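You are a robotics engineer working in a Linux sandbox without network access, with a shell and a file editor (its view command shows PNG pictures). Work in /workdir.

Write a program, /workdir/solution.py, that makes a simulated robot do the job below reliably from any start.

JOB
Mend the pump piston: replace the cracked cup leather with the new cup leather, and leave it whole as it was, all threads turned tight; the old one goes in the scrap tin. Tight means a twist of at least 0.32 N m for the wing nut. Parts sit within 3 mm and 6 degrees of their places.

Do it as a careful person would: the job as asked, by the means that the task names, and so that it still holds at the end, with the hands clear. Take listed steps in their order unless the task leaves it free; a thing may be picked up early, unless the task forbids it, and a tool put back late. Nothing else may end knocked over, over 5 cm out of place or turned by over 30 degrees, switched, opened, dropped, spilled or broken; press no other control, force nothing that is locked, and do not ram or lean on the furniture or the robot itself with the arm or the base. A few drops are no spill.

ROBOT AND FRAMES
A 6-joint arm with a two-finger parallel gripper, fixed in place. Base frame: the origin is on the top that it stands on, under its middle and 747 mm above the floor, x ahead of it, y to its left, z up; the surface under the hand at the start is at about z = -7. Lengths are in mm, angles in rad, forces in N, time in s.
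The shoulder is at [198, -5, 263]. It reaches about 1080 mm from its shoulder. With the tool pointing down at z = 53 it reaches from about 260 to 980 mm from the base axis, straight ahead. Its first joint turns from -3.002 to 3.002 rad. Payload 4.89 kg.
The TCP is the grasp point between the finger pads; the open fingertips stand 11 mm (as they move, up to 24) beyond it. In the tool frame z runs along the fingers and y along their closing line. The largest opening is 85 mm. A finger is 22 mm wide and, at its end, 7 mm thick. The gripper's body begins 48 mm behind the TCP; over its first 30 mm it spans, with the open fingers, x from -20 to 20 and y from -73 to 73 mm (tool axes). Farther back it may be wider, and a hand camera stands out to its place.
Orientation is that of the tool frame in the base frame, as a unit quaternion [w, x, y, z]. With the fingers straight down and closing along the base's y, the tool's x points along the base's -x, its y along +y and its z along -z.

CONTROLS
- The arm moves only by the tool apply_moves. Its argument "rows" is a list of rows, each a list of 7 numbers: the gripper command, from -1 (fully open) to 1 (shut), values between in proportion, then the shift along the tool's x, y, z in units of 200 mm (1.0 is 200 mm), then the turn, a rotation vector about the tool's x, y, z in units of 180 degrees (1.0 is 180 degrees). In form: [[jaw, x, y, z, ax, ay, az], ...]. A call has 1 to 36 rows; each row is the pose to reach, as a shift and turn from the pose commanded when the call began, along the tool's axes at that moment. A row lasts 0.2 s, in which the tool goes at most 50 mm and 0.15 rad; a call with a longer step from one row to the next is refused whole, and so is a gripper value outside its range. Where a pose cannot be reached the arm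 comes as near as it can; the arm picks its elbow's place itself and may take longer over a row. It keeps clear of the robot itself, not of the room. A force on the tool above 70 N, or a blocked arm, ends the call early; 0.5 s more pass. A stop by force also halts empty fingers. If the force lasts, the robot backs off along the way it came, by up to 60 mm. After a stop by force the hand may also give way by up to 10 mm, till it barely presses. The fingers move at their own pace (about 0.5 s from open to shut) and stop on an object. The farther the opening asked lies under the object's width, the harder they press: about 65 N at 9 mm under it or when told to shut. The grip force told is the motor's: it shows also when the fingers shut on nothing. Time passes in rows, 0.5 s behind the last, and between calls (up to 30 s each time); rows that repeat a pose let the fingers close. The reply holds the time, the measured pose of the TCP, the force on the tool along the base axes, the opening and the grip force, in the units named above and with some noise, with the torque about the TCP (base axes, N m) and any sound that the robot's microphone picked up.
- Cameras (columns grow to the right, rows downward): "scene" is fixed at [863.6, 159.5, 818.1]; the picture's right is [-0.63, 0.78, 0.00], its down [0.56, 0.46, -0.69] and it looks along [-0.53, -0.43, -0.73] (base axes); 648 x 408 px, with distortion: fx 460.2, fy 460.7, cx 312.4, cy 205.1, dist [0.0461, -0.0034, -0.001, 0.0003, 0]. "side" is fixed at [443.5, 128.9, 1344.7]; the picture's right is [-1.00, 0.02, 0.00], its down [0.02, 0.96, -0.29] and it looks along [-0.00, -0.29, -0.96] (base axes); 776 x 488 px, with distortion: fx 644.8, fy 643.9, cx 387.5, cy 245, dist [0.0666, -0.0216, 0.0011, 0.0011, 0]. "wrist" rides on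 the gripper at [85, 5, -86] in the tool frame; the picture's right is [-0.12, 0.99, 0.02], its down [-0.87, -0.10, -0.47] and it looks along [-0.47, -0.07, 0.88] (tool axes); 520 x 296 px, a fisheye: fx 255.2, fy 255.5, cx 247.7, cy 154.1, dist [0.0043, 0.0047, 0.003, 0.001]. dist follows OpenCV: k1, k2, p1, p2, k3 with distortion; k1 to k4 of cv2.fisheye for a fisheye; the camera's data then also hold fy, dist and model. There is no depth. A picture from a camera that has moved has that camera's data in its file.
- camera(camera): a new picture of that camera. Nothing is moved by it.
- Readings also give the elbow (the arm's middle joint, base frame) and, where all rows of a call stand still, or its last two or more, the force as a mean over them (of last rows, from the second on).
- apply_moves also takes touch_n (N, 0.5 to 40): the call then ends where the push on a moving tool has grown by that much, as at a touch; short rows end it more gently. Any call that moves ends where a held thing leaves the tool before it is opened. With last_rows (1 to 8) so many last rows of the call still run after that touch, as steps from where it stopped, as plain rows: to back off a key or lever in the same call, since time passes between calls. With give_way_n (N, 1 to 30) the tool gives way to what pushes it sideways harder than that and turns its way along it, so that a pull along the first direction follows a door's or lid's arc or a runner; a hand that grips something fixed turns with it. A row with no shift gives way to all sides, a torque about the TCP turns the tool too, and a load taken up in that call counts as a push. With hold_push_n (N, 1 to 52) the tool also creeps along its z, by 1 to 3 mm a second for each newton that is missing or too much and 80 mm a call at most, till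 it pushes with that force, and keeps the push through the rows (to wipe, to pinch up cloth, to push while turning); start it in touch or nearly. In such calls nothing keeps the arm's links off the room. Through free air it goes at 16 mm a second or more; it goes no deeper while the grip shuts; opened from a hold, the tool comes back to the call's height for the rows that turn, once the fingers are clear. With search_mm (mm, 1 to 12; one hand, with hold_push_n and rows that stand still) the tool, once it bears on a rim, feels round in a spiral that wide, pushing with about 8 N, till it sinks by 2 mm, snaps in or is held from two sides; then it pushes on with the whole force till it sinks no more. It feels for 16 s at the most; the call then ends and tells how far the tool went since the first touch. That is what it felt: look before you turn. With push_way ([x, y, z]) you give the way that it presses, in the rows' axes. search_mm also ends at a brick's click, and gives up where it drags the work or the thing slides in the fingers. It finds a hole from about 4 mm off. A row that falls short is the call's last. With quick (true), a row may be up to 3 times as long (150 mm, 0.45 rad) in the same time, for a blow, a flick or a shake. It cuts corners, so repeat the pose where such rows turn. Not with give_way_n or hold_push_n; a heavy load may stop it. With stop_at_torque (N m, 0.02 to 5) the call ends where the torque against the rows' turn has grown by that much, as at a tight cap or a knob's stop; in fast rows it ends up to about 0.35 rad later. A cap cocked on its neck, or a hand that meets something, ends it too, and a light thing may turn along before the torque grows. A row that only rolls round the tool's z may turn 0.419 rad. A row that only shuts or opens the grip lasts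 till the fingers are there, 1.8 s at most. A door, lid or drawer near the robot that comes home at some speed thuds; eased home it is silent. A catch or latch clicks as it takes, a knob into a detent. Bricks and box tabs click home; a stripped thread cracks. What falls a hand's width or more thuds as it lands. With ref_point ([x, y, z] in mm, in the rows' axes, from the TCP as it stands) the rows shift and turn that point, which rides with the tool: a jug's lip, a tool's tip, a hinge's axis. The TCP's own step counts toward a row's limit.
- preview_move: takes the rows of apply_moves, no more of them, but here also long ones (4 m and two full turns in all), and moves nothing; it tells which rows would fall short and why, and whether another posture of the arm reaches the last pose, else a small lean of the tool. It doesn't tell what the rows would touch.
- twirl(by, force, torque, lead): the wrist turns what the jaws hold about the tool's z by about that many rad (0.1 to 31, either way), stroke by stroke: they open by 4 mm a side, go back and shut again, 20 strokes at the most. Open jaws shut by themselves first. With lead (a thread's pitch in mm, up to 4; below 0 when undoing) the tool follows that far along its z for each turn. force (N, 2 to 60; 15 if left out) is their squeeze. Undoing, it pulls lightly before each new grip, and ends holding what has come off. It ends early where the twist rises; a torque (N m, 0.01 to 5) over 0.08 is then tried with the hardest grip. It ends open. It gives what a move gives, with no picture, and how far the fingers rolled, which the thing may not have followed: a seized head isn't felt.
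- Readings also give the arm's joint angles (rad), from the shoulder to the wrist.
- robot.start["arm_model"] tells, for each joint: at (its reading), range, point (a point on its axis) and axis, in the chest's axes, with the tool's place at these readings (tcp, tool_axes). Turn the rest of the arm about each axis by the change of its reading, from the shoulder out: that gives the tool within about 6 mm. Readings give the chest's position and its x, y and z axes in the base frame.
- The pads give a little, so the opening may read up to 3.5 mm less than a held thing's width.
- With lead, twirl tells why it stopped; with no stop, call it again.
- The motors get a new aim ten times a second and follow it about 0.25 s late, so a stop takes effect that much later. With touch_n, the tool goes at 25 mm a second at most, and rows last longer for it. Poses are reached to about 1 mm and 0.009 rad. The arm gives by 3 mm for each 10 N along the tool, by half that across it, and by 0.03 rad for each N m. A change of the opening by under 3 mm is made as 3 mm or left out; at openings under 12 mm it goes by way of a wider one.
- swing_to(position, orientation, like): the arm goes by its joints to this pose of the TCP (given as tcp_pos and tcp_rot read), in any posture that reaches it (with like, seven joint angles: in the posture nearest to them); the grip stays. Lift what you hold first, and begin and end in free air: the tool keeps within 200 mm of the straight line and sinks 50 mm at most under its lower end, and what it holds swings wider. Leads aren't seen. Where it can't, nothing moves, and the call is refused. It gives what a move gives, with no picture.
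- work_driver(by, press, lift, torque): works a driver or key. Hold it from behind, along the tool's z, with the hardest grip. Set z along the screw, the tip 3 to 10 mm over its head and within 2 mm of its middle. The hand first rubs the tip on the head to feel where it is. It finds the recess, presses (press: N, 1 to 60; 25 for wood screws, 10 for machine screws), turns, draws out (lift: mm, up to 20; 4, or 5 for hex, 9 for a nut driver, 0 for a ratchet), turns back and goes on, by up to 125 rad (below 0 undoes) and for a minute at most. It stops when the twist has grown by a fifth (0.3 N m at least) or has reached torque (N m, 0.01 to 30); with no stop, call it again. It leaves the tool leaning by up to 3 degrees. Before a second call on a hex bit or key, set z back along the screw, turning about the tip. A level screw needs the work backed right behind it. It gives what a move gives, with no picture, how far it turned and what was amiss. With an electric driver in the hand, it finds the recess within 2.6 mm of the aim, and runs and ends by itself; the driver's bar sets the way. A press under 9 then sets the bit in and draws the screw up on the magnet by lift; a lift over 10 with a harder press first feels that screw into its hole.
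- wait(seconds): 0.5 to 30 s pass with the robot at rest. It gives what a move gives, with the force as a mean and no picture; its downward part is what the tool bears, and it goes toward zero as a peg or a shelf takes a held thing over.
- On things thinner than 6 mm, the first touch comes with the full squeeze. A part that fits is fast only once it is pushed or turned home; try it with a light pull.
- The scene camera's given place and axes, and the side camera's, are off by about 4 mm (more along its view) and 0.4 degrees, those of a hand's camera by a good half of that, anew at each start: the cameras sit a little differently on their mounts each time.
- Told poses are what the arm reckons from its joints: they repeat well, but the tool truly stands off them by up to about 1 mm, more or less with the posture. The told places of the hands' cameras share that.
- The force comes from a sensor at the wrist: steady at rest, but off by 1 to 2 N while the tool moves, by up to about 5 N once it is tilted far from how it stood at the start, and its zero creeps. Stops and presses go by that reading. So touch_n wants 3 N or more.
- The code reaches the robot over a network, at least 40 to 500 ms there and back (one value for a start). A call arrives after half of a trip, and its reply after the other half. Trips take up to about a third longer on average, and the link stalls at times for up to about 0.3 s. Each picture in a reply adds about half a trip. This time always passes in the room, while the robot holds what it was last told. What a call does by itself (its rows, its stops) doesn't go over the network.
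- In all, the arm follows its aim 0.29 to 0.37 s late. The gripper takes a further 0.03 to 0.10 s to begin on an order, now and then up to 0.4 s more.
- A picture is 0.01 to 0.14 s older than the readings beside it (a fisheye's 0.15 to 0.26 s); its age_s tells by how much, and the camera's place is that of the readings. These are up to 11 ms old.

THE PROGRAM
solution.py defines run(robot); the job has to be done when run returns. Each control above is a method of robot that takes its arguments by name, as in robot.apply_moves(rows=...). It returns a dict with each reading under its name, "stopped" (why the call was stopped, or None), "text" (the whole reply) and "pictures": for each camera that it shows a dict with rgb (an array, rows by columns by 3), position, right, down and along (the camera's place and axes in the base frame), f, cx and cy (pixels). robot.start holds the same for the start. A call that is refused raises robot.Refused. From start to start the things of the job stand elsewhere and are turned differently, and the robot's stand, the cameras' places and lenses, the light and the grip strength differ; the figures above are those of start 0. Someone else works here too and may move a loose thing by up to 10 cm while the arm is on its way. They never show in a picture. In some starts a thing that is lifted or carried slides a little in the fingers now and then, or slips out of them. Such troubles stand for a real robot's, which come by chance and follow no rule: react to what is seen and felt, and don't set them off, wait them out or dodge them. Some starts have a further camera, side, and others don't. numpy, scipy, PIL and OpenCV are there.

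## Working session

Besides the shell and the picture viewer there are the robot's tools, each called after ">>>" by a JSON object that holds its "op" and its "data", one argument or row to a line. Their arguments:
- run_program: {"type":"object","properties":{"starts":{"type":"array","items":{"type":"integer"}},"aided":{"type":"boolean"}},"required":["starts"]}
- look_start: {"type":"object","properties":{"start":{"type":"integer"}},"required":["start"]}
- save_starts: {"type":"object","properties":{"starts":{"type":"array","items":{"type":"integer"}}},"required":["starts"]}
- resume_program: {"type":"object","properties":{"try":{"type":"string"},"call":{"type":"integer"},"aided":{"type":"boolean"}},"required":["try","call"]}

Start 0 reads:
time_s: 0.0
tcp_pos: [180.6, -415.3, 355.2]
tcp_rot: [0.0, -0.001, 1.0, 0.0]
force: [0.0, -0.1, -0.1]
wrist_torque: [0.02, 0.0, 0.0]
gripper_width: 85.3
finger_force: 0.1
joint angles: [-1.604, -0.169, 0.0, 1.958, 1.787, 1.571, -1.604]
elbow: [69.0, 71.0, 682.0]
chest position: [-0.1, 0.0, 262.9]
chest axes: [[1.0, 0.0, 0.0], [0.0, 1.0, 0.0], [0.0, 0.0, 1.0]]
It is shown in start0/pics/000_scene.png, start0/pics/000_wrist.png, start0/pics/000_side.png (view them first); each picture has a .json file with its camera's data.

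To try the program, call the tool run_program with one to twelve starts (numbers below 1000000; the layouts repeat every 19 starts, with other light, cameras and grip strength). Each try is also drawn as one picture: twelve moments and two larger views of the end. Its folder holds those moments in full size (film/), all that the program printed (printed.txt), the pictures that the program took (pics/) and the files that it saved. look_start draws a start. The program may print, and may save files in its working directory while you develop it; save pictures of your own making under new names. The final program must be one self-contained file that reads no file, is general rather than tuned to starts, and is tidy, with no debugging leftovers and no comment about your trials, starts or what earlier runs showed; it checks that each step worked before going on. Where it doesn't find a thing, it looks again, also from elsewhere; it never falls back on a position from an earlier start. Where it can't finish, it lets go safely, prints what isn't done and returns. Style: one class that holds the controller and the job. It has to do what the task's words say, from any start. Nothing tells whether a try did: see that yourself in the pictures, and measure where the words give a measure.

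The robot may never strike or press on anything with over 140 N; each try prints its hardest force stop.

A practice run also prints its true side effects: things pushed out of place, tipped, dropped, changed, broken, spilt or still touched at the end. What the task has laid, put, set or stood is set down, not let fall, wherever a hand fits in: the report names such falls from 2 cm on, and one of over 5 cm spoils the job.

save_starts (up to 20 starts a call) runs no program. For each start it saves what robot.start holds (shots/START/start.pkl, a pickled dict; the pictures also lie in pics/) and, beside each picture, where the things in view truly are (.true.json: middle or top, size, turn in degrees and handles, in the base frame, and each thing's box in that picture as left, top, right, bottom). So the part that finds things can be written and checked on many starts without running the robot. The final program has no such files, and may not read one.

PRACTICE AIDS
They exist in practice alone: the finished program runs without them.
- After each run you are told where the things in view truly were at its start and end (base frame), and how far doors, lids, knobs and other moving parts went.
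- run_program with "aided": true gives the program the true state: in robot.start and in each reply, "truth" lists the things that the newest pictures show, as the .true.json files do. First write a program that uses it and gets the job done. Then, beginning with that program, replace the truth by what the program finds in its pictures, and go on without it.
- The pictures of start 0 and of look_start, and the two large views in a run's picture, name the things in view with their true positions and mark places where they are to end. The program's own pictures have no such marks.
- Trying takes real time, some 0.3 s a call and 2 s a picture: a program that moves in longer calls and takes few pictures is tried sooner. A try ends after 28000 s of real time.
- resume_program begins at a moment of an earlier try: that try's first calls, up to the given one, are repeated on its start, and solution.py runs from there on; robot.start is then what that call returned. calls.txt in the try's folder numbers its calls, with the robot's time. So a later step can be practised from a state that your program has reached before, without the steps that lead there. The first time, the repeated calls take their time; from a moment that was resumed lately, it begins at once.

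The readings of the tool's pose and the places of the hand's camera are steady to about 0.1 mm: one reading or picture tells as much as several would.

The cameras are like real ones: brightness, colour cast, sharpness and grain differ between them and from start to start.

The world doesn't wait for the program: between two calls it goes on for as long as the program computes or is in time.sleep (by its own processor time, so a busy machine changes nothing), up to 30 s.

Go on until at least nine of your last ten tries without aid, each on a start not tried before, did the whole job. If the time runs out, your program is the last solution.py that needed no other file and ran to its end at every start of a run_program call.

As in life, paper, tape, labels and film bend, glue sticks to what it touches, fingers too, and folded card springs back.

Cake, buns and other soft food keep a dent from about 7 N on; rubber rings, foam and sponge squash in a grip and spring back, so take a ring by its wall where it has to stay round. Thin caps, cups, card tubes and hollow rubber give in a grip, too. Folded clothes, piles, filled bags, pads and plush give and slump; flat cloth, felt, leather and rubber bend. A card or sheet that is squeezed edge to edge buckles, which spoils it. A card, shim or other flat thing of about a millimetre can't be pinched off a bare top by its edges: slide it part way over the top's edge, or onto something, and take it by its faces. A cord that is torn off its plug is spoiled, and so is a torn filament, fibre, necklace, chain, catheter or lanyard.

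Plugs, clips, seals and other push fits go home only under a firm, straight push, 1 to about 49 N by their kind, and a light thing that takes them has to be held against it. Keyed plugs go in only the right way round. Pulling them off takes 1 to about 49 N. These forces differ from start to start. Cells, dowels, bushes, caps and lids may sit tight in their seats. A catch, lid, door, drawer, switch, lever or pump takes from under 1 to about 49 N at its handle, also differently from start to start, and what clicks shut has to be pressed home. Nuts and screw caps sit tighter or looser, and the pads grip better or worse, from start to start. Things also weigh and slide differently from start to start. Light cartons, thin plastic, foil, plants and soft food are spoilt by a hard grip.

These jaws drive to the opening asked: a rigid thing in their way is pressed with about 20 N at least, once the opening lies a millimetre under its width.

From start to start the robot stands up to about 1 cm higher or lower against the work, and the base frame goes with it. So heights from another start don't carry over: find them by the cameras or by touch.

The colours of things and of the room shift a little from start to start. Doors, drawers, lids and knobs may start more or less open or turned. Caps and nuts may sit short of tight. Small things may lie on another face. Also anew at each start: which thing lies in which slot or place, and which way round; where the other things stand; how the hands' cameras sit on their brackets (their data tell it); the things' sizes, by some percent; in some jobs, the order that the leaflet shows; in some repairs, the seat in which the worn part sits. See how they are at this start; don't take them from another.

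```bash
cd /workdir && ls -laR . | head -50 && for f in start0/pics/*.json; do echo $f; cat $f; echo; done; nproc; free -g
```

```text
.:
total 16
drwxr-xr-x  4 agent agent 4096 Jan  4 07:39 .
drwxr-xr-x 22 root  root  4096 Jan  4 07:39 ..
drwxr-xr-x  2 agent agent 4096 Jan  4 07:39 pics
drwxr-xr-x  3 agent agent 4096 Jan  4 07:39 start0

./pics:
total 8
drwxr-xr-x 2 agent agent 4096 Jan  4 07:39 .
drwxr-xr-x 4 agent agent 4096 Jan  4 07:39 ..

./start0:
total 12
drwxr-xr-x 3 agent agent 4096 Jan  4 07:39 .
drwxr-xr-x 4 agent agent 4096 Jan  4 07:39 ..
drwxr-xr-x 2 agent agent 4096 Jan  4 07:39 pics

./start0/pics:
total 1188
drwxr-xr-x 2 agent agent   4096 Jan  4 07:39 .
drwxr-xr-x 3 agent agent   4096 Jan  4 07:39 ..
-rw-r--r-- 1 agent agent    271 Jan  1  1970 000_scene.json
-rw-r--r-- 1 agent agent 433419 Jan  1  1970 000_scene.png
-rw-r--r-- 1 agent agent    274 Jan  1  1970 000_side.json
-rw-r--r-- 1 agent agent 500312 Jan  1  1970 000_side.png
-rw-r--r-- 1 agent agent    268 Jan  1  1970 000_wrist.json
-rw-r--r-- 1 agent agent 255998 Jan  1  1970 000_wrist.png
start0/pics/000_scene.json
{"position": [863.6, 159.5, 818.1], "right": [-0.6317, 0.7752, 0.0], "down": [0.5646, 0.46, -0.6853], "along": [-0.5313, -0.4329, -0.7283], "f": 460.2, "cx": 312.4, "cy": 205.1, "fy": 460.7, "dist": [0.0461, -0.0034, -0.001, 0.0003, 0], "model": "radial", "age_s": 0.038}
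start0/pics/000_side.json
{"position": [443.5, 128.9, 1344.7], "right": [-0.9999, 0.0162, 0.0], "down": [0.0154, 0.9555, -0.2946], "along": [-0.0048, -0.2946, -0.9556], "f": 644.8, "cx": 387.5, "cy": 245.0, "fy": 643.9, "dist": [0.0666, -0.0216, 0.0011, 0.0011, 0], "model": "radial", "age_s": 0.055}
start0/pics/000_wrist.json
{"position": [95.9, -410.3, 440.6], "right": [0.1165, 0.993, -0.0146], "down": [0.8744, -0.0957, 0.4757], "along": [0.471, -0.0682, -0.8795], "f": 255.2, "cx": 247.7, "cy": 154.1, "fy": 255.5, "dist": [0.0043, 0.0047, 0.003, 0.001], "model": "fisheye", "age_s": 0.188}
2
               total        used        free      shared  buff/cache   available
Mem:               3           0           3           0           0           3
Swap:              0           0           0
```

View /workdir/start0/pics/000_scene.png

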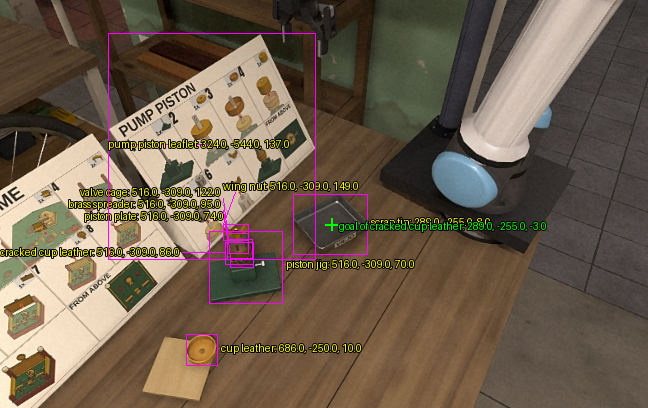

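View /workdir/start0/pics/000_wrist.png

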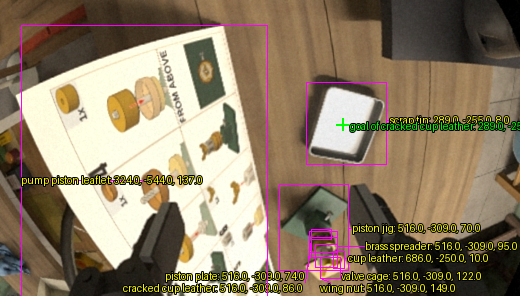

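View /workdir/start0/pics/000_side.png

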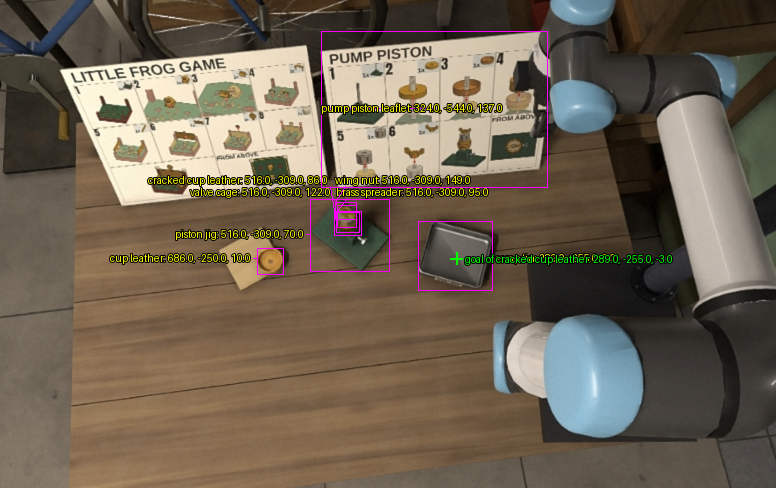

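>>> {"op": "save_starts", "data": {
  "starts": [0,1,2,3,4,5,6,7,8,9,10,11,12,13,14,15,16,17,18]
}}

```text
shots/0: start.pkl, pics/000_scene.true.json, pics/000_wrist.true.json, pics/000_side.true.json
shots/1: start.pkl, pics/000_scene.true.json, pics/000_wrist.true.json, pics/000_side.true.json
shots/2: start.pkl, pics/000_scene.true.json, pics/000_wrist.true.json, pics/000_side.true.json
shots/3: start.pkl, pics/000_scene.true.json, pics/000_wrist.true.json, pics/000_side.true.json
shots/4: start.pkl, pics/000_scene.true.json, pics/000_wrist.true.json, pics/000_side.true.json
shots/5: start.pkl, pics/000_scene.true.json, pics/000_wrist.true.json, pics/000_side.true.json
shots/6: start.pkl, 
shots/7: start.pkl, pics/000_scene.true.json, pics/000_wrist.true.json, pics/000_side.true.json
shots/8: start.pkl, pics/000_scene.true.json, pics/000_wrist.true.json, pics/000_side.true.json
shots/9: start.pkl, pics/000_scene.true.json, pics/000_wrist.true.json, pics/000_side.true.json
shots/10: start.pkl, pics/000_scene.true.json, pics/000_wrist.true.json, pics/000_side.true.json
shots/11: start.pkl, pics/000_scene.true.json, pics/000_wrist.true.json, pics/000_side.true.json
shots/12: start.pkl, pics/000_scene.true.json, pics/000_wrist.true.json, pics/000_side.true.json
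shots/13: start.pkl, pics/000_scene.true.json, pics/000_wrist.true.json, pics/000_side.true.json
shots/14: start.pkl, pics/000_scene.true.json, pics/000_wrist.true.json, pics/000_side.true.json
shots/15: start.pkl, pics/000_scene.true.json, pics/000_wrist.true.json, pics/000_side.true.json
shots/16: start.pkl, pics/000_scene.true.json, pics/000_wrist.true.json, pics/000_side.true.json
shots/17: start.pkl, pics/000_scene.true.json, pics/000_wrist.true.json, pics/000_side.true.json
shots/18: start.pkl, pics/000_scene.true.json, pics/000_wrist.true.json, pics/000_side.true.json
```

```bash
cd /workdir && ls -R shots/0 shots/6; cat shots/0/pics/000_scene.true.json; echo; python3 -c "
import pickle
d=pickle.load(open('shots/0/start.pkl','rb'))
for k,v in d.items():
    if k=='pictures':
        for c,p in v.items(): print(c,{a:(b if a!='rgb' else b.shape) for a,b in p.items()})
    else: print(k,v)
d=pickle.load(open('shots/6/start.pkl','rb'))
for k,v in d.items():
    if k=='pictures':
        for c,p in v.items(): print(c,{a:(b if a!='rgb' else b.shape) for a,b in p.items()})
    else: print(k,v)
"; python3 -c "import cv2,scipy,numpy;print(cv2.__version__,scipy.__version__,numpy.__version__)"; pip list 2>/dev/null; which gcc g++ cc
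```

```text
shots/0:
pics
start.pkl

shots/0/pics:
000_scene.json
000_scene.png
000_scene.true.json
000_side.json
000_side.png
000_side.true.json
000_wrist.json
000_wrist.png
000_wrist.true.json

shots/6:
pics
start.pkl

shots/6/pics:
000_scene.json
000_scene.png
000_side.json
000_side.png
000_wrist.json
000_wrist.png
{"time_s": 0.0, "things": [{"name": "piston jig", "centre": [516.0, -309.0, 70.0], "size": [145.0, 97.0, 154.0], "yaw": 141.0, "tilt": 0, "foot_top_z": [-7.0, 147.0], "box": [209, 231, 282, 303]}, {"name": "piston plate", "centre": [516.0, -309.0, 74.0], "size": [46.0, 46.0, 10.0], "yaw": 141.0, "tilt": 0, "foot_top_z": [69.0, 79.0], "box": [230, 258, 253, 267]}, {"name": "cup leather", "centre": [686.0, -250.0, 10.0], "size": [54.0, 54.0, 15.0], "yaw": 169.0, "tilt": 0, "foot_top_z": [2.0, 18.0], "box": [186, 334, 217, 365]}, {"name": "brass spreader", "centre": [516.0, -309.0, 95.0], "size": [45.0, 45.0, 25.0], "yaw": 141.0, "tilt": 0, "foot_top_z": [82.0, 108.0], "box": [227, 239, 252, 259]}, {"name": "valve cage", "centre": [516.0, -309.0, 122.0], "size": [37.0, 37.0, 29.0], "yaw": 141.0, "tilt": 0, "foot_top_z": [107.0, 137.0], "box": [227, 233, 248, 253]}, {"name": "wing nut", "centre": [516.0, -309.0, 149.0], "size": [46.0, 19.0, 25.0], "yaw": 141.0, "tilt": 0, "foot_top_z": [136.0, 162.0], "box": [223, 224, 248, 240]}, {"name": "cracked cup leather", "centre": [516.0, -309.0, 86.0], "size": [54.0, 54.0, 15.0], "yaw": 141.0, "tilt": 0, "foot_top_z": [79.0, 94.0], "box": [225, 242, 253, 264]}, {"name": "scrap tin", "top": [289.0, -255.0, -3.0], "size": [126.0, 109.0], "yaw": 163.0}, {"name": "pump piston leaflet", "centre": [324.0, -544.0, 137.0], "size": [454.0, 208.0, 287.0], "yaw": -175.0, "tilt": 0, "foot_top_z": [-7.0, 281.0], "box": [108, 33, 315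, 259]}, {"name": "scrap tin", "centre": [289.0, -255.0, 8.0], "size": [137.0, 121.0, 29.0], "yaw": 163.0, "tilt": 0, "foot_top_z": [-7.0, 22.0], "box": [293, 194, 367, 254]}]}
stopped None
text time_s: 0.0
tcp_pos: [180.6, -415.3, 355.2]
tcp_rot: [0.0, -0.001, 1.0, 0.0]
force: [0.0, -0.1, -0.1]
wrist_torque: [0.02, 0.0, 0.0]
gripper_width: 85.3
finger_force: 0.1
joint angles: [-1.604, -0.169, 0.0, 1.958, 1.787, 1.571, -1.604]
elbow: [69.0, 71.0, 682.0]
chest position: [-0.1, 0.0, 262.9]
chest axes: [[1.0, 0.0, 0.0], [0.0, 1.0, 0.0], [0.0, 0.0, 1.0]]
time_s 0.0
tcp_pos [180.6, -415.3, 355.2]
tcp_rot [0.0, -0.001, 1.0, 0.0]
force [0.0, -0.1, -0.1]
wrist_torque [0.02, 0.0, 0.0]
gripper_width 85.3
finger_force 0.1
joint angles [-1.604, -0.169, 0.0, 1.958, 1.787, 1.571, -1.604]
elbow [69.0, 71.0, 682.0]
chest position [-0.1, 0.0, 262.9]
chest axes [[1.0, 0.0, 0.0], [0.0, 1.0, 0.0], [0.0, 0.0, 1.0]]
scene {'position': array([863.6, 159.5, 818.1]), 'right': array([-0.6317,  0.7752,  0.    ]), 'down': array([ 0.5646,  0.46  , -0.6853]), 'along': array([-0.5313, -0.4329, -0.7283]), 'f': 460.2, 'cx': 312.4, 'cy': 205.1, 'fy': 460.7, 'dist': array([ 0.0461, -0.0034, -0.001 ,  0.0003,  0.    ]), 'model': 'radial', 'age_s': 0.038, 'rgb': (408, 648, 3)}
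wrist {'position': array([  95.9, -410.3,  440.6]), 'right': array([ 0.1165,  0.993 , -0.0146]), 'down': array([ 0.8744, -0.0957,  0.4757]), 'along': array([ 0.471 , -0.0682, -0.8795]), 'f': 255.2, 'cx': 247.7, 'cy': 154.1, 'fy': 255.5, 'dist': array([0.0043, 0.0047, 0.003 , 0.001 ]), 'model': 'fisheye', 'age_s': 0.188, 'rgb': (296, 520, 3)}
side {'position': array([ 443.5,  128.9, 1344.7]), 'right': array([-0.9999,  0.0162,  0.    ]), 'down': array([ 0.0154,  0.9555, -0.2946]), 'along': array([-0.0048, -0.2946, -0.9556]), 'f': 644.8, 'cx': 387.5, 'cy': 245.0, 'fy': 643.9, 'dist': array([ 0.0666, -0.0216,  0.0011,  0.0011,  0.    ]), 'model': 'radial', 'age_s': 0.055, 'rgb': (488, 776, 3)}
arm_model {'at': [-1.60361, -0.16912, 0.0, 1.95791, 1.78792, 1.5701, -1.60483], 'range': [[-2.96706, 2.96706], [-1.65806, 1.95477], [0.0, 0.0], [0.03491, 2.86234], [-1.15192, 4.76475], [-2.96706, 2.96706], [-3.05433, 3.05433]], 'point': [[60.0, 0.0, 0.0], [197.9, -4.5, 0.0], [197.9, -4.5, 0.0], [69.3, 71.3, 419.0], [56.8, -311.3, 334.2], [183.7, -315.4, 334.2], [180.5, -415.3, 234.1]], 'axis': [[0.0, 0.0, 1.0], [0.9995, -0.0327, 0.0], [0.0, 0.0, 0.0], [0.9995, -0.0327, 0.0], [-0.9995, 0.0327, 0.0], [0.0327, 0.9995, 0.0008], [0.0006, 0.0007, -1.0]], 'slides': [False, False, False, False, False, False, False], 'tcp': [180.6, -415.2, 92.1], 'tool_axes': [[-1.0, -0.0013, -0.0006], [-0.0013, 1.0, 0.0007], [0.0006, 0.0007, -1.0]]}
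stopped None
text time_s: 0.0
tcp_pos: [495.3, -286.4, 308.9]
tcp_rot: [0.0, 0.0, 1.0, 0.0]
force: [-0.1, 0.0, 0.1]
wrist_torque: [0.0, -0.01, 0.0]
gripper_width: 85.2
finger_force: 0.0
joint angles: [-0.841, 0.086, 0.0, 1.84, 1.925, 1.571, -0.841]
elbow: [89.1, -22.0, 687.1]
chest position: [0.0, 0.2, 263.1]
chest axes: [[1.0, 0.0, 0.0], [0.0, 1.0, 0.0], [0.0, 0.0, 1.0]]
time_s 0.0
tcp_pos [495.3, -286.4, 308.9]
tcp_rot [0.0, 0.0, 1.0, 0.0]
force [-0.1, 0.0, 0.1]
wrist_torque [0.0, -0.01, 0.0]
gripper_width 85.2
finger_force 0.0
joint angles [-0.841, 0.086, 0.0, 1.84, 1.925, 1.571, -0.841]
elbow [89.1, -22.0, 687.1]
chest position [0.0, 0.2, 263.1]
chest axes [[1.0, 0.0, 0.0], [0.0, 1.0, 0.0], [0.0, 0.0, 1.0]]
scene {'position': array([-557.8,  128.2,  925.9]), 'right': array([-0.441 , -0.8975,  0.    ]), 'down': array([-0.5304,  0.2606, -0.8067]), 'along': array([ 0.724 , -0.3557, -0.591 ]), 'f': 559.7, 'cx': 332.0, 'cy': 196.6, 'fy': 558.2, 'dist': array([ 0.0823, -0.0161, -0.0006, -0.    ,  0.    ]), 'model': 'radial', 'age_s': 0.027, 'rgb': (408, 648, 3)}
wrist {'position': array([ 411.5, -283.6,  392.6]), 'right': array([ 0.0661,  0.9978, -0.0048]), 'down': array([ 0.9301, -0.0599,  0.3626]), 'along': array([ 0.3615, -0.0284, -0.9319]), 'f': 238.7, 'cx': 265.6, 'cy': 146.1, 'fy': 239.0, 'dist': array([0.0193, 0.0136, 0.0042, 0.0014]), 'model': 'fisheye', 'age_s': 0.232, 'rgb': (296, 520, 3)}
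side {'position': array([ 511.9, -500.2, 1034.9]), 'right': array([0.8004, 0.5995, 0.    ]), 'down': array([ 0.5709, -0.7622, -0.305 ]), 'along': array([-0.1828,  0.2441, -0.9523]), 'f': 608.3, 'cx': 392.1, 'cy': 237.9, 'fy': 608.0, 'dist': array([ 0.0825, -0.0251,  0.0015,  0.0006,  0.    ]), 'model': 'radial', 'age_s': 0.04, 'rgb': (488, 776, 3)}
arm_model {'at': [-0.84195, 0.08482, 0.0, 1.83958, 1.92457, 1.57115, -0.84142], 'range': [[-2.96706, 2.96706], [-1.65806, 1.95477], [0.0, 0.0], [0.03491, 2.86234], [-1.15192, 4.76475], [-2.96706, 2.96706], [-3.05433, 3.05433]], 'point': [[60.0, 0.0, 0.0], [162.9, 91.9, 0.0], [162.9, 91.9, 0.0], [89.2, -22.2, 423.5], [334.1, -296.5, 287.8], [428.9, -211.9, 287.8], [495.5, -286.6, 187.8]], 'axis': [[0.0, 0.0, 1.0], [0.7459, 0.666, 0.0], [0.0, 0.0, 0.0], [0.7459, 0.666, 0.0], [-0.7459, -0.666, 0.0], [-0.666, 0.7459, -0.0002], [-0.0002, -0.0003, -1.0]], 'slides': [False, False, False, False, False, False, False], 'tcp': [495.4, -286.6, 45.8], 'tool_axes': [[-1.0, 0.0006, 0.0002], [0.0006, 1.0, -0.0003], [-0.0002, -0.0003, -1.0]]}
4.12.0 1.16.1 2.3.5which: no gcc in (/usr/local/sbin:/usr/local/bin:/usr/sbin:/usr/bin:/sbin:/bin)
which: no g++ in (/usr/local/sbin:/usr/local/bin:/usr/sbin:/usr/bin:/sbin:/bin)
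which: no cc in (/usr/local/sbin:/usr/local/bin:/usr/sbin:/usr/bin:/sbin:/bin)
```

```bash
cd /workdir && mkdir -p my && cat > tools_ov.py <<'E'
import pickle, json, numpy as np, cv2, os
for s in range(19):
    d=pickle.load(open(f'shots/{s}/start.pkl','rb'))
    print('==',s,d['tcp_pos'],d['tcp_rot'],list(d['pictures']), 'scene',d['pictures']['scene']['position'], 'side', d['pictures'].get('side',{}).get('position'))
    w=d['pictures']['wrist']; print('   wrist', np.round(w['position']-d['tcp_pos'],1), w['along'], w['f'], w['rgb'].shape)
    seen={}
    for c in ('scene','wrist','side'):
        f=f'shots/{s}/pics/000_{c}.true.json'
        if os.path.exists(f):
            for t in json.load(open(f))['things']:
                if 'centre' in t: seen[t['name']]=t
    for n,t in seen.items(): print('   ',n,t['centre'],t['size'],t['yaw'],t['tilt'],t['foot_top_z'])
E
python3 tools_ov.py
```

```text
== 0 [180.6, -415.3, 355.2] [0.0, -0.001, 1.0, 0.0] ['scene', 'wrist', 'side'] scene [863.6 159.5 818.1] side [ 443.5  128.9 1344.7]
   wrist [-84.7   5.   85.4] [ 0.471  -0.0682 -0.8795] 255.2 (296, 520, 3)
    piston jig [516.0, -309.0, 70.0] [145.0, 97.0, 154.0] 141.0 0 [-7.0, 147.0]
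    piston plate [516.0, -309.0, 74.0] [46.0, 46.0, 10.0] 141.0 0 [69.0, 79.0]
    cup leather [686.0, -250.0, 10.0] [54.0, 54.0, 15.0] 169.0 0 [2.0, 18.0]
    brass spreader [516.0, -309.0, 95.0] [45.0, 45.0, 25.0] 141.0 0 [82.0, 108.0]
    valve cage [516.0, -309.0, 122.0] [37.0, 37.0, 29.0] 141.0 0 [107.0, 137.0]
    wing nut [516.0, -309.0, 149.0] [46.0, 19.0, 25.0] 141.0 0 [136.0, 162.0]
    cracked cup leather [516.0, -309.0, 86.0] [54.0, 54.0, 15.0] 141.0 0 [79.0, 94.0]
    pump piston leaflet [324.0, -544.0, 137.0] [454.0, 208.0, 287.0] -175.0 0 [-7.0, 281.0]
    scrap tin [289.0, -255.0, 8.0] [137.0, 121.0, 29.0] 163.0 0 [-7.0, 22.0]
== 1 [543.5, -336.0, 352.4] [0.0, 0.0, 1.0, 0.0] ['scene', 'wrist', 'side'] scene [  576.5 -1037.1   719.6] side [ 801.6   48.3 1408.5]
   wrist [-81.2   2.7  81.4] [ 0.4789  0.0602 -0.8758] 243.9 (296, 520, 3)
    piston jig [414.0, -192.0, 68.0] [145.0, 97.0, 153.0] -69.0 0 [-9.0, 145.0]
    piston plate [414.0, -192.0, 71.0] [46.0, 46.0, 10.0] -69.0 0 [67.0, 76.0]
    cup leather [329.0, 123.0, 8.0] [54.0, 54.0, 15.0] 133.0 0 [1.0, 16.0]
    brass spreader [414.0, -192.0, 93.0] [45.0, 45.0, 25.0] -69.0 0 [80.0, 105.0]
    valve cage [414.0, -192.0, 120.0] [37.0, 37.0, 29.0] -69.0 0 [105.0, 134.0]
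    wing nut [414.0, -192.0, 147.0] [46.0, 19.0, 25.0] -69.0 0 [134.0, 159.0]
    cracked cup leather [414.0, -192.0, 84.0] [54.0, 54.0, 15.0] -69.0 0 [76.0, 92.0]
    scrap tin [643.0, -302.0, 6.0] [131.0, 114.0, 29.0] -70.0 0 [-9.0, 20.0]
== 2 [315.4, -352.7, 386.5] [0.0, -0.001, 1.0, 0.001] ['scene', 'wrist', 'side'] scene [864.3 264.6 790.9] side [ 309.7  113.6 1029.6]
   wrist [-85.    0.8  86.7] [ 0.4367 -0.0477 -0.8984] 247.5 (296, 520, 3)
    piston jig [519.0, -301.0, 75.0] [146.0, 98.0, 155.0] -137.0 0 [-3.0, 153.0]
    piston plate [519.0, -301.0, 78.0] [47.0, 47.0, 10.0] -137.0 0 [74.0, 83.0]
    cup leather [667.0, -183.0, 15.0] [55.0, 55.0, 16.0] -128.0 0 [7.0, 23.0]
    brass spreader [519.0, -301.0, 100.0] [46.0, 46.0, 25.0] -137.0 0 [87.0, 113.0]
    valve cage [519.0, -301.0, 127.0] [37.0, 37.0, 29.0] -137.0 0 [113.0, 142.0]
    wing nut [519.0, -301.0, 155.0] [47.0, 20.0, 25.0] -137.0 0 [142.0, 167.0]
    cracked cup leather [519.0, -301.0, 91.0] [55.0, 55.0, 16.0] -137.0 0 [83.0, 99.0]
    pump piston leaflet [251.0, -569.0, 136.0] [440.0, 202.0, 278.0] -176.0 0 [-3.0, 275.0]
    scrap tin [253.0, -238.0, 13.0] [141.0, 113.0, 32.0] -163.0 0 [-3.0, 29.0]
== 3 [-165.7, -758.0, 310.5] [0.0, 0.0, 1.0, 0.0] ['scene', 'wrist', 'side'] scene [ -126.5 -1224.2   666.4] side [-269.3 -777.  1346.3]
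   wrist [-81.4   2.1  81.7] [ 0.4495 -0.0389 -0.8925] 230.2 (296, 520, 3)
    piston jig [230.0, -489.0, 77.0] [148.0, 98.0, 157.0] -165.0 0 [-1.0, 155.0]
    piston plate [230.0, -489.0, 81.0] [47.0, 47.0, 10.0] -165.0 0 [76.0, 86.0]
    cup leather [267.0, -243.0, 17.0] [55.0, 55.0, 16.0] -55.0 0 [9.0, 24.0]
    brass spreader [230.0, -489.0, 102.0] [46.0, 46.0, 26.0] -165.0 0 [89.0, 115.0]
    valve cage [230.0, -489.0, 130.0] [37.0, 37.0, 30.0] -165.0 0 [115.0, 145.0]
    wing nut [230.0, -489.0, 157.0] [47.0, 20.0, 26.0] -165.0 0 [145.0, 170.0]
    cracked cup leather [230.0, -489.0, 93.0] [55.0, 55.0, 16.0] -165.0 0 [86.0, 101.0]
== 4 [396.4, -334.4, 332.7] [0.001, -0.001, 1.0, -0.001] ['scene', 'wrist', 'side'] scene [1276.6  280.   864.4] side [ 661.4 -286.4 1033.3]
   wrist [-80.2   2.1  86.2] [ 0.3979  0.0669 -0.915 ] 251.4 (296, 520, 3)
    piston jig [507.0, -274.0, 66.0] [140.0, 93.0, 148.0] -154.0 0 [-8.0, 140.0]
    piston plate [507.0, -274.0, 69.0] [45.0, 45.0, 9.0] -154.0 0 [64.0, 74.0]
    cup leather [714.0, -259.0, 9.0] [52.0, 52.0, 15.0] -80.0 0 [1.0, 16.0]
    brass spreader [507.0, -274.0, 90.0] [44.0, 44.0, 24.0] -154.0 0 [77.0, 102.0]
    valve cage [507.0, -274.0, 116.0] [35.0, 35.0, 28.0] -154.0 0 [102.0, 130.0]
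    wing nut [507.0, -274.0, 142.0] [45.0, 19.0, 24.0] -154.0 0 [130.0, 154.0]
    cracked cup leather [507.0, -274.0, 81.0] [52.0, 52.0, 15.0] -154.0 0 [74.0, 89.0]
    scrap tin [199.0, -295.0, 7.0] [134.0, 128.0, 30.0] 171.0 0 [-8.0, 22.0]
    pump piston leaflet [179.0, -555.0, 119.0] [404.0, 185.0, 255.0] 179.0 0 [-8.0, 247.0]
== 5 [96.0, -485.9, 360.6] [0.0, 0.0, 1.0, 0.0] ['scene', 'wrist', 'side'] scene [ -186.3 -1307.1   940.6] side [  64.7 -550.8 1017.2]
   wrist [-82.    1.3  80.7] [ 0.3627  0.0149 -0.9318] 232.9 (296, 520, 3)
    piston jig [336.0, -464.0, 69.0] [144.0, 96.0, 153.0] -103.0 0 [-7.0, 146.0]
    piston plate [336.0, -464.0, 73.0] [46.0, 46.0, 10.0] -103.0 0 [68.0, 77.0]
    cup leather [309.0, -248.0, 1.0] [54.0, 54.0, 15.0] -104.0 0 [-7.0, 8.0]
    brass spreader [336.0, -464.0, 94.0] [45.0, 45.0, 25.0] -103.0 0 [81.0, 106.0]
    valve cage [336.0, -464.0, 121.0] [36.0, 36.0, 29.0] -103.0 0 [106.0, 135.0]
    wing nut [336.0, -464.0, 147.0] [46.0, 19.0, 25.0] -103.0 0 [135.0, 160.0]
    cracked cup leather [336.0, -464.0, 85.0] [54.0, 54.0, 15.0] -103.0 0 [77.0, 93.0]
    scrap tin [229.0, -668.0, 7.0] [144.0, 111.0, 28.0] -107.0 0 [-7.0, 21.0]
    spares board [186.0, -269.0, -2.0] [105.0, 105.0, 10.0] -83.0 0 [-7.0, 3.0]
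== 6 [495.3, -286.4, 308.9] [0.0, 0.0, 1.0, 0.0] ['scene', 'wrist', 'side'] scene [-557.8  128.2  925.9] side [ 511.9 -500.2 1034.9]
   wrist [-83.8   2.8  83.7] [ 0.3615 -0.0284 -0.9319] 238.7 (296, 520, 3)
== 7 [363.9, -371.4, 345.3] [0.0, 0.0, 1.0, -0.001] ['scene', 'wrist', 'side'] scene [921.3  85.8 820.4] side [ 616.    -8.9 1374.2]
   wrist [-80.5  -2.   80.2] [ 0.3596 -0.0106 -0.933 ] 236.5 (296, 520, 3)
    piston jig [460.0, -273.0, 69.0] [139.0, 93.0, 147.0] -172.0 0 [-4.0, 143.0]
    piston plate [460.0, -273.0, 72.0] [44.0, 44.0, 9.0] -172.0 0 [68.0, 77.0]
    cup leather [713.0, -268.0, 8.0] [52.0, 52.0, 15.0] 96.0 13 [-8.0, 23.0]
    brass spreader [460.0, -273.0, 93.0] [44.0, 44.0, 24.0] -172.0 0 [81.0, 105.0]
    valve cage [460.0, -273.0, 119.0] [35.0, 35.0, 28.0] -172.0 0 [105.0, 133.0]
    wing nut [460.0, -273.0, 145.0] [44.0, 19.0, 24.0] -172.0 0 [133.0, 157.0]
    cracked cup leather [460.0, -273.0, 85.0] [52.0, 52.0, 15.0] -172.0 0 [77.0, 92.0]
    pump piston leaflet [207.0, -538.0, 119.0] [390.0, 179.0, 246.0] 171.0 0 [-4.0, 242.0]
    scrap tin [208.0, -341.0, 11.0] [131.0, 117.0, 32.0] 180.0 0 [-4.0, 27.0]
== 8 [-166.7, 535.3, 334.0] [0.0, 0.0, 1.0, 0.0] ['scene', 'wrist', 'side'] scene [-1381.7  1650.   1285.5] side [ 153.8  611.7 1096.2]
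   wrist [-82.8  -5.4  83.9] [ 0.3887  0.0382 -0.9206] 233.5 (296, 520, 3)
    piston jig [155.0, 515.0, 67.0] [142.0, 95.0, 151.0] -137.0 0 [-8.0, 143.0]
    piston plate [155.0, 515.0, 70.0] [46.0, 46.0, 9.0] -137.0 0 [66.0, 75.0]
    cup leather [49.0, 715.0, 8.0] [53.0, 53.0, 15.0] -131.0 0 [1.0, 16.0]
    brass spreader [155.0, 515.0, 91.0] [45.0, 45.0, 25.0] -137.0 0 [79.0, 104.0]
    valve cage [155.0, 515.0, 118.0] [36.0, 36.0, 28.0] -137.0 0 [104.0, 132.0]
    wing nut [155.0, 515.0, 144.0] [46.0, 19.0, 25.0] -137.0 0 [132.0, 157.0]
    cracked cup leather [155.0, 515.0, 83.0] [53.0, 53.0, 15.0] -137.0 0 [75.0, 90.0]
    scrap tin [11.0, 335.0, 7.0] [134.0, 126.0, 30.0] -96.0 0 [-8.0, 22.0]
    spares board [49.0, 710.0, -4.0] [102.0, 102.0, 9.0] -138.0 0 [-8.0, 1.0]
== 9 [247.4, -463.8, 324.1] [0.0, -0.001, 1.0, 0.001] ['scene', 'wrist', 'side'] scene [970.1 273.2 613.4] side [490.9 116.3 963.4]
   wrist [-81.2   5.6  86.7] [ 0.374   0.0376 -0.9267] 231.5 (296, 520, 3)
    piston jig [500.0, -218.0, 68.0] [140.0, 93.0, 148.0] 117.0 0 [-6.0, 142.0]
    piston plate [500.0, -218.0, 71.0] [45.0, 45.0, 9.0] 117.0 0 [66.0, 76.0]
    cup leather [691.0, -174.0, 1.0] [52.0, 52.0, 15.0] -41.0 0 [-6.0, 8.0]
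    brass spreader [500.0, -218.0, 91.0] [44.0, 44.0, 24.0] 117.0 0 [79.0, 104.0]
    valve cage [500.0, -218.0, 118.0] [35.0, 35.0, 28.0] 117.0 0 [104.0, 131.0]
    wing nut [500.0, -218.0, 144.0] [45.0, 19.0, 24.0] 117.0 0 [131.0, 156.0]
    cracked cup leather [500.0, -218.0, 83.0] [52.0, 52.0, 15.0] 117.0 0 [76.0, 90.0]
    pump piston leaflet [280.0, -455.0, 131.0] [434.0, 199.0, 274.0] -178.0 0 [-6.0, 268.0]
    scrap tin [289.0, -224.0, 8.0] [137.0, 113.0, 28.0] -178.0 0 [-6.0, 22.0]
== 10 [507.3, -363.6, 364.1] [0.0, 0.001, 1.0, 0.0] ['scene', 'wrist', 'side'] scene [ -4.7 131.7 750.7] side [  54.8 -423.5 1037.9]
   wrist [-77.2  -2.4  82.6] [ 0.469   0.0476 -0.8819] 250.5 (296, 520, 3)
    piston jig [167.0, -489.0, 75.0] [146.0, 98.0, 155.0] -27.0 0 [-3.0, 153.0]
    piston plate [167.0, -489.0, 78.0] [47.0, 47.0, 10.0] -27.0 0 [74.0, 83.0]
    cup leather [310.0, -220.0, 5.0] [55.0, 55.0, 16.0] 157.0 0 [-3.0, 13.0]
    brass spreader [167.0, -489.0, 100.0] [46.0, 46.0, 25.0] -27.0 0 [87.0, 113.0]
    valve cage [167.0, -489.0, 127.0] [37.0, 37.0, 29.0] -27.0 0 [113.0, 142.0]
    wing nut [167.0, -489.0, 155.0] [47.0, 20.0, 25.0] -27.0 0 [142.0, 167.0]
    cracked cup leather [167.0, -489.0, 91.0] [55.0, 55.0, 16.0] -27.0 0 [83.0, 99.0]
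    frog game leaflet [578.0, -171.0, 121.0] [390.0, 179.0, 246.0] -86.0 0 [-3.0, 244.0]
    pump piston leaflet [522.0, -635.0, 121.0] [390.0, 179.0, 246.0] -106.0 0 [-3.0, 244.0]
== 11 [513.9, -113.9, 355.0] [0.001, 0.0, 1.0, 0.0] ['scene', 'wrist', 'side'] scene [ 773.9 -987.2  798. ] side [ 203.7 -426.9 1029.7]
   wrist [-83.5  -4.5  85. ] [ 0.3544  0.0561 -0.9334] 260.4 (296, 520, 3)
    piston jig [412.0, -277.0, 67.0] [143.0, 95.0, 151.0] -45.0 0 [-8.0, 143.0]
    piston plate [412.0, -277.0, 71.0] [46.0, 46.0, 10.0] -45.0 0 [66.0, 75.0]
    cup leather [367.0, -107.0, -1.0] [53.0, 53.0, 15.0] 86.0 0 [-8.0, 7.0]
    brass spreader [412.0, -277.0, 91.0] [45.0, 45.0, 25.0] -45.0 0 [79.0, 104.0]
    valve cage [412.0, -277.0, 118.0] [36.0, 36.0, 29.0] -45.0 0 [104.0, 132.0]
    wing nut [412.0, -277.0, 145.0] [46.0, 19.0, 25.0] -45.0 0 [132.0, 157.0]
    cracked cup leather [412.0, -277.0, 83.0] [53.0, 53.0, 15.0] -45.0 0 [75.0, 90.0]
    frog game leaflet [480.0, 214.0, 123.0] [415.0, 190.0, 262.0] -41.0 0 [-8.0, 254.0]
    spares board [267.0, -87.0, -4.0] [110.0, 110.0, 9.0] -44.0 0 [-8.0, 0.0]
== 12 [411.7, -208.4, 384.5] [-0.002, 0.0, 1.0, -0.001] ['scene', 'wrist', 'side'] scene [ -200.9 -1197.2  1148.2] side [ 139.7 -336.4 1086.3]
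   wrist [-76.5  -2.7  84.1] [ 0.3978 -0.029  -0.917 ] 219.7 (296, 520, 3)
    piston jig [253.0, -448.0, 78.0] [149.0, 99.0, 158.0] -59.0 0 [-1.0, 157.0]
    piston plate [253.0, -448.0, 82.0] [48.0, 48.0, 10.0] -59.0 0 [77.0, 87.0]
    cup leather [319.0, -198.0, 16.0] [56.0, 56.0, 16.0] 150.0 0 [8.0, 24.0]
    brass spreader [253.0, -448.0, 104.0] [47.0, 47.0, 26.0] -59.0 0 [91.0, 116.0]
    valve cage [253.0, -448.0, 131.0] [38.0, 38.0, 30.0] -59.0 0 [116.0, 146.0]
    wing nut [253.0, -448.0, 159.0] [48.0, 20.0, 26.0] -59.0 0 [146.0, 172.0]
    cracked cup leather [253.0, -448.0, 95.0] [56.0, 56.0, 16.0] -59.0 0 [87.0, 103.0]
    frog game leaflet [619.0, -223.0, 129.0] [410.0, 188.0, 259.0] -97.0 0 [-1.0, 258.0]
    spares board [300.0, -212.0, 4.0] [114.0, 114.0, 9.0] -103.0 0 [-1.0, 8.0]
== 13 [374.0, -344.2, 301.9] [0.0, -0.001, 1.0, 0.0] ['scene', 'wrist', 'side'] scene [813.1 206.9 874.2] side [ 700.8 -528.5 1366.4]
   wrist [-77.5   0.7  82.6] [ 0.38   -0.0115 -0.9249] 223.6 (296, 520, 3)
    piston jig [501.0, -296.0, 76.0] [147.0, 98.0, 155.0] -134.0 0 [-1.0, 154.0]
    piston plate [501.0, -296.0, 80.0] [47.0, 47.0, 10.0] -134.0 0 [75.0, 85.0]
    cup leather [679.0, -173.0, 15.0] [55.0, 55.0, 16.0] 43.0 0 [7.0, 23.0]
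    brass spreader [501.0, -296.0, 101.0] [46.0, 46.0, 25.0] -134.0 0 [89.0, 114.0]
    valve cage [501.0, -296.0, 129.0] [37.0, 37.0, 29.0] -134.0 0 [114.0, 143.0]
    wing nut [501.0, -296.0, 156.0] [47.0, 20.0, 25.0] -134.0 0 [143.0, 169.0]
    cracked cup leather [501.0, -296.0, 93.0] [55.0, 55.0, 16.0] -134.0 0 [85.0, 100.0]
    scrap tin [317.0, -227.0, 15.0] [132.0, 118.0, 32.0] -141.0 0 [-1.0, 31.0]
    pump piston leaflet [304.0, -592.0, 132.0] [422.0, 193.0, 266.0] -172.0 0 [-1.0, 265.0]
== 14 [441.7, -25.0, 387.8] [0.001, -0.001, 1.0, -0.001] ['scene', 'wrist', 'side'] scene [864.   11.7 828.6] side [ 431.9   60.4 1350.8]
   wrist [-84.6  -2.1  86.3] [ 0.3543 -0.0617 -0.9331] 243.0 (296, 520, 3)
    piston jig [431.0, -372.0, 77.0] [146.0, 98.0, 155.0] 113.0 0 [-1.0, 154.0]
    piston plate [431.0, -372.0, 80.0] [47.0, 47.0, 10.0] 113.0 0 [75.0, 85.0]
    cup leather [609.0, -338.0, 15.0] [55.0, 55.0, 16.0] 92.0 0 [7.0, 23.0]
    brass spreader [431.0, -372.0, 102.0] [46.0, 46.0, 25.0] 113.0 0 [89.0, 114.0]
    valve cage [431.0, -372.0, 129.0] [37.0, 37.0, 29.0] 113.0 0 [114.0, 143.0]
    wing nut [431.0, -372.0, 156.0] [47.0, 20.0, 25.0] 113.0 0 [143.0, 169.0]
    cracked cup leather [431.0, -372.0, 93.0] [55.0, 55.0, 16.0] 113.0 0 [85.0, 101.0]
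== 15 [359.0, -369.6, 295.3] [0.0, 0.0, 1.0, 0.0] ['scene', 'wrist', 'side'] scene [867.1 302.7 699.4] side [ 445.7  -44.  1092.9]
   wrist [-79.4  -1.3  84.7] [ 0.4091 -0.0633 -0.9103] 239.3 (296, 520, 3)
    piston jig [447.0, -413.0, 75.0] [147.0, 98.0, 156.0] 155.0 0 [-3.0, 153.0]
    piston plate [447.0, -413.0, 78.0] [47.0, 47.0, 10.0] 155.0 0 [73.0, 83.0]
    cup leather [673.0, -249.0, 13.0] [55.0, 55.0, 16.0] 28.0 0 [5.0, 21.0]
    brass spreader [447.0, -413.0, 100.0] [46.0, 46.0, 26.0] 155.0 0 [87.0, 112.0]
    valve cage [447.0, -413.0, 127.0] [37.0, 37.0, 29.0] 155.0 0 [112.0, 142.0]
    wing nut [447.0, -413.0, 155.0] [47.0, 20.0, 26.0] 155.0 0 [142.0, 167.0]
    cracked cup leather [447.0, -413.0, 91.0] [55.0, 55.0, 16.0] 155.0 0 [83.0, 99.0]
    scrap tin [187.0, -276.0, 11.0] [146.0, 127.0, 28.0] 172.0 0 [-3.0, 25.0]
    pump piston leaflet [64.0, -539.0, 127.0] [412.0, 189.0, 261.0] 178.0 0 [-3.0, 257.0]
    spares board [684.0, -279.0, 1.0] [112.0, 112.0, 8.0] -158.0 0 [-3.0, 5.0]
== 16 [544.5, -269.3, 285.4] [0.0, 0.0, 1.0, 0.0] ['scene', 'wrist', 'side'] scene [ 923.4  558.1 1114. ] side [ 244.3   68.2 1078.5]
   wrist [-77.2  -4.7  85.3] [ 0.3977  0.0526 -0.9161] 248.9 (296, 520, 3)
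    piston jig [486.0, -176.0, 71.0] [148.0, 98.0, 157.0] 179.0 0 [-8.0, 149.0]
    piston plate [486.0, -176.0, 74.0] [47.0, 47.0, 10.0] 179.0 0 [69.0, 79.0]
    cup leather [780.0, -326.0, 8.0] [55.0, 55.0, 16.0] 16.0 19 [-12.0, 27.0]
    brass spreader [486.0, -176.0, 96.0] [46.0, 46.0, 26.0] 179.0 0 [83.0, 109.0]
    valve cage [486.0, -176.0, 123.0] [37.0, 37.0, 30.0] 179.0 0 [109.0, 138.0]
    wing nut [486.0, -176.0, 151.0] [47.0, 20.0, 26.0] 179.0 0 [138.0, 164.0]
    cracked cup leather [486.0, -176.0, 87.0] [55.0, 55.0, 16.0] 179.0 0 [79.0, 95.0]
    spares board [733.0, -266.0, -3.0] [112.0, 112.0, 8.0] 172.0 0 [-8.0, 1.0]
    scrap tin [255.0, -306.0, 8.0] [136.0, 113.0, 32.0] -175.0 0 [-8.0, 24.0]
    frog game leaflet [792.0, -583.0, 132.0] [442.0, 203.0, 279.0] -176.0 0 [-8.0, 271.0]
== 17 [472.9, -72.0, 362.7] [0.0, -0.002, 1.0, -0.001] ['scene', 'wrist', 'side'] scene [949.9 142.2 815.3] side [ 375.9 -463.1 1076.4]
   wrist [-84.   -2.1  85.2] [ 0.4945 -0.0486 -0.8679] 256.5 (296, 520, 3)
    piston jig [533.0, -278.0, 73.0] [146.0, 97.0, 155.0] -150.0 0 [-5.0, 150.0]
    piston plate [533.0, -278.0, 76.0] [47.0, 47.0, 10.0] -150.0 0 [71.0, 81.0]
    cup leather [725.0, -230.0, 12.0] [55.0, 55.0, 16.0] -89.0 0 [5.0, 20.0]
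    brass spreader [533.0, -278.0, 98.0] [46.0, 46.0, 25.0] -150.0 0 [85.0, 110.0]
    valve cage [533.0, -278.0, 125.0] [37.0, 37.0, 29.0] -150.0 0 [110.0, 139.0]
    wing nut [533.0, -278.0, 152.0] [47.0, 19.0, 25.0] -150.0 0 [139.0, 165.0]
    cracked cup leather [533.0, -278.0, 89.0] [55.0, 55.0, 16.0] -150.0 0 [81.0, 97.0]
    spares board [700.0, -167.0, 0.0] [115.0, 115.0, 9.0] 158.0 0 [-5.0, 5.0]
== 18 [413.2, 491.6, 331.7] [0.0, 0.0, 1.0, 0.0] ['scene', 'wrist', 'side'] scene [-690.6 1325.4 1148.7] side [-124.2  386.7 1008. ]
   wrist [-80.    3.5  85.9] [ 0.3571 -0.0363 -0.9334] 250.5 (296, 520, 3)
    piston jig [196.0, 512.0, 73.0] [141.0, 94.0, 150.0] -52.0 0 [-2.0, 148.0]
    piston plate [196.0, 512.0, 76.0] [45.0, 45.0, 9.0] -52.0 0 [72.0, 81.0]
    cup leather [216.0, 665.0, 15.0] [53.0, 53.0, 15.0] 179.0 0 [8.0, 23.0]
    brass spreader [196.0, 512.0, 97.0] [44.0, 44.0, 24.0] -52.0 0 [85.0, 109.0]
    valve cage [196.0, 512.0, 123.0] [36.0, 36.0, 28.0] -52.0 0 [109.0, 137.0]
    wing nut [196.0, 512.0, 150.0] [45.0, 19.0, 24.0] -52.0 0 [137.0, 162.0]
    cracked cup leather [196.0, 512.0, 88.0] [53.0, 53.0, 15.0] -52.0 0 [81.0, 96.0]
    pump piston leaflet [512.0, 184.0, 134.0] [431.0, 198.0, 273.0] -93.0 0 [-2.0, 271.0]
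    frog game leaflet [537.0, 807.0, 134.0] [431.0, 198.0, 273.0] -85.0 0 [-2.0, 271.0]
    scrap tin [261.0, 270.0, 13.0] [150.0, 126.0, 29.0] -84.0 0 [-2.0, 27.0]
    spares board [185.0, 681.0, 3.0] [117.0, 117.0, 10.0] -93.0 0 [-2.0, 8.0]
```

```bash
cd /workdir && cat > tools_m.py <<'E'
import pickle, numpy as np, cv2
for c,(w,h) in dict(scene=(648,408),side=(648,408),wrist=(520,296)).items():
  for part,rng in enumerate([range(0,9),range(9,18)]):
    ims=[]
    for s in rng:
        d=pickle.load(open(f'shots/{s}/start.pkl','rb'))
        im=d['pictures'][c]['rgb'][:,:,::-1].copy() if c in d['pictures'] else np.zeros((h,w,3),np.uint8)
        im=cv2.resize(im,(w,h),interpolation=cv2.INTER_AREA)
        cv2.putText(im,str(s),(5,20),0,0.7,(0,255,255),2); ims.append(im)
    cv2.imwrite(f'my/all_{c}{part}.png',np.vstack([np.hstack(ims[i:i+3]) for i in range(0,9,3)]))
E
python3 tools_m.py
```

```text
(no output)
```

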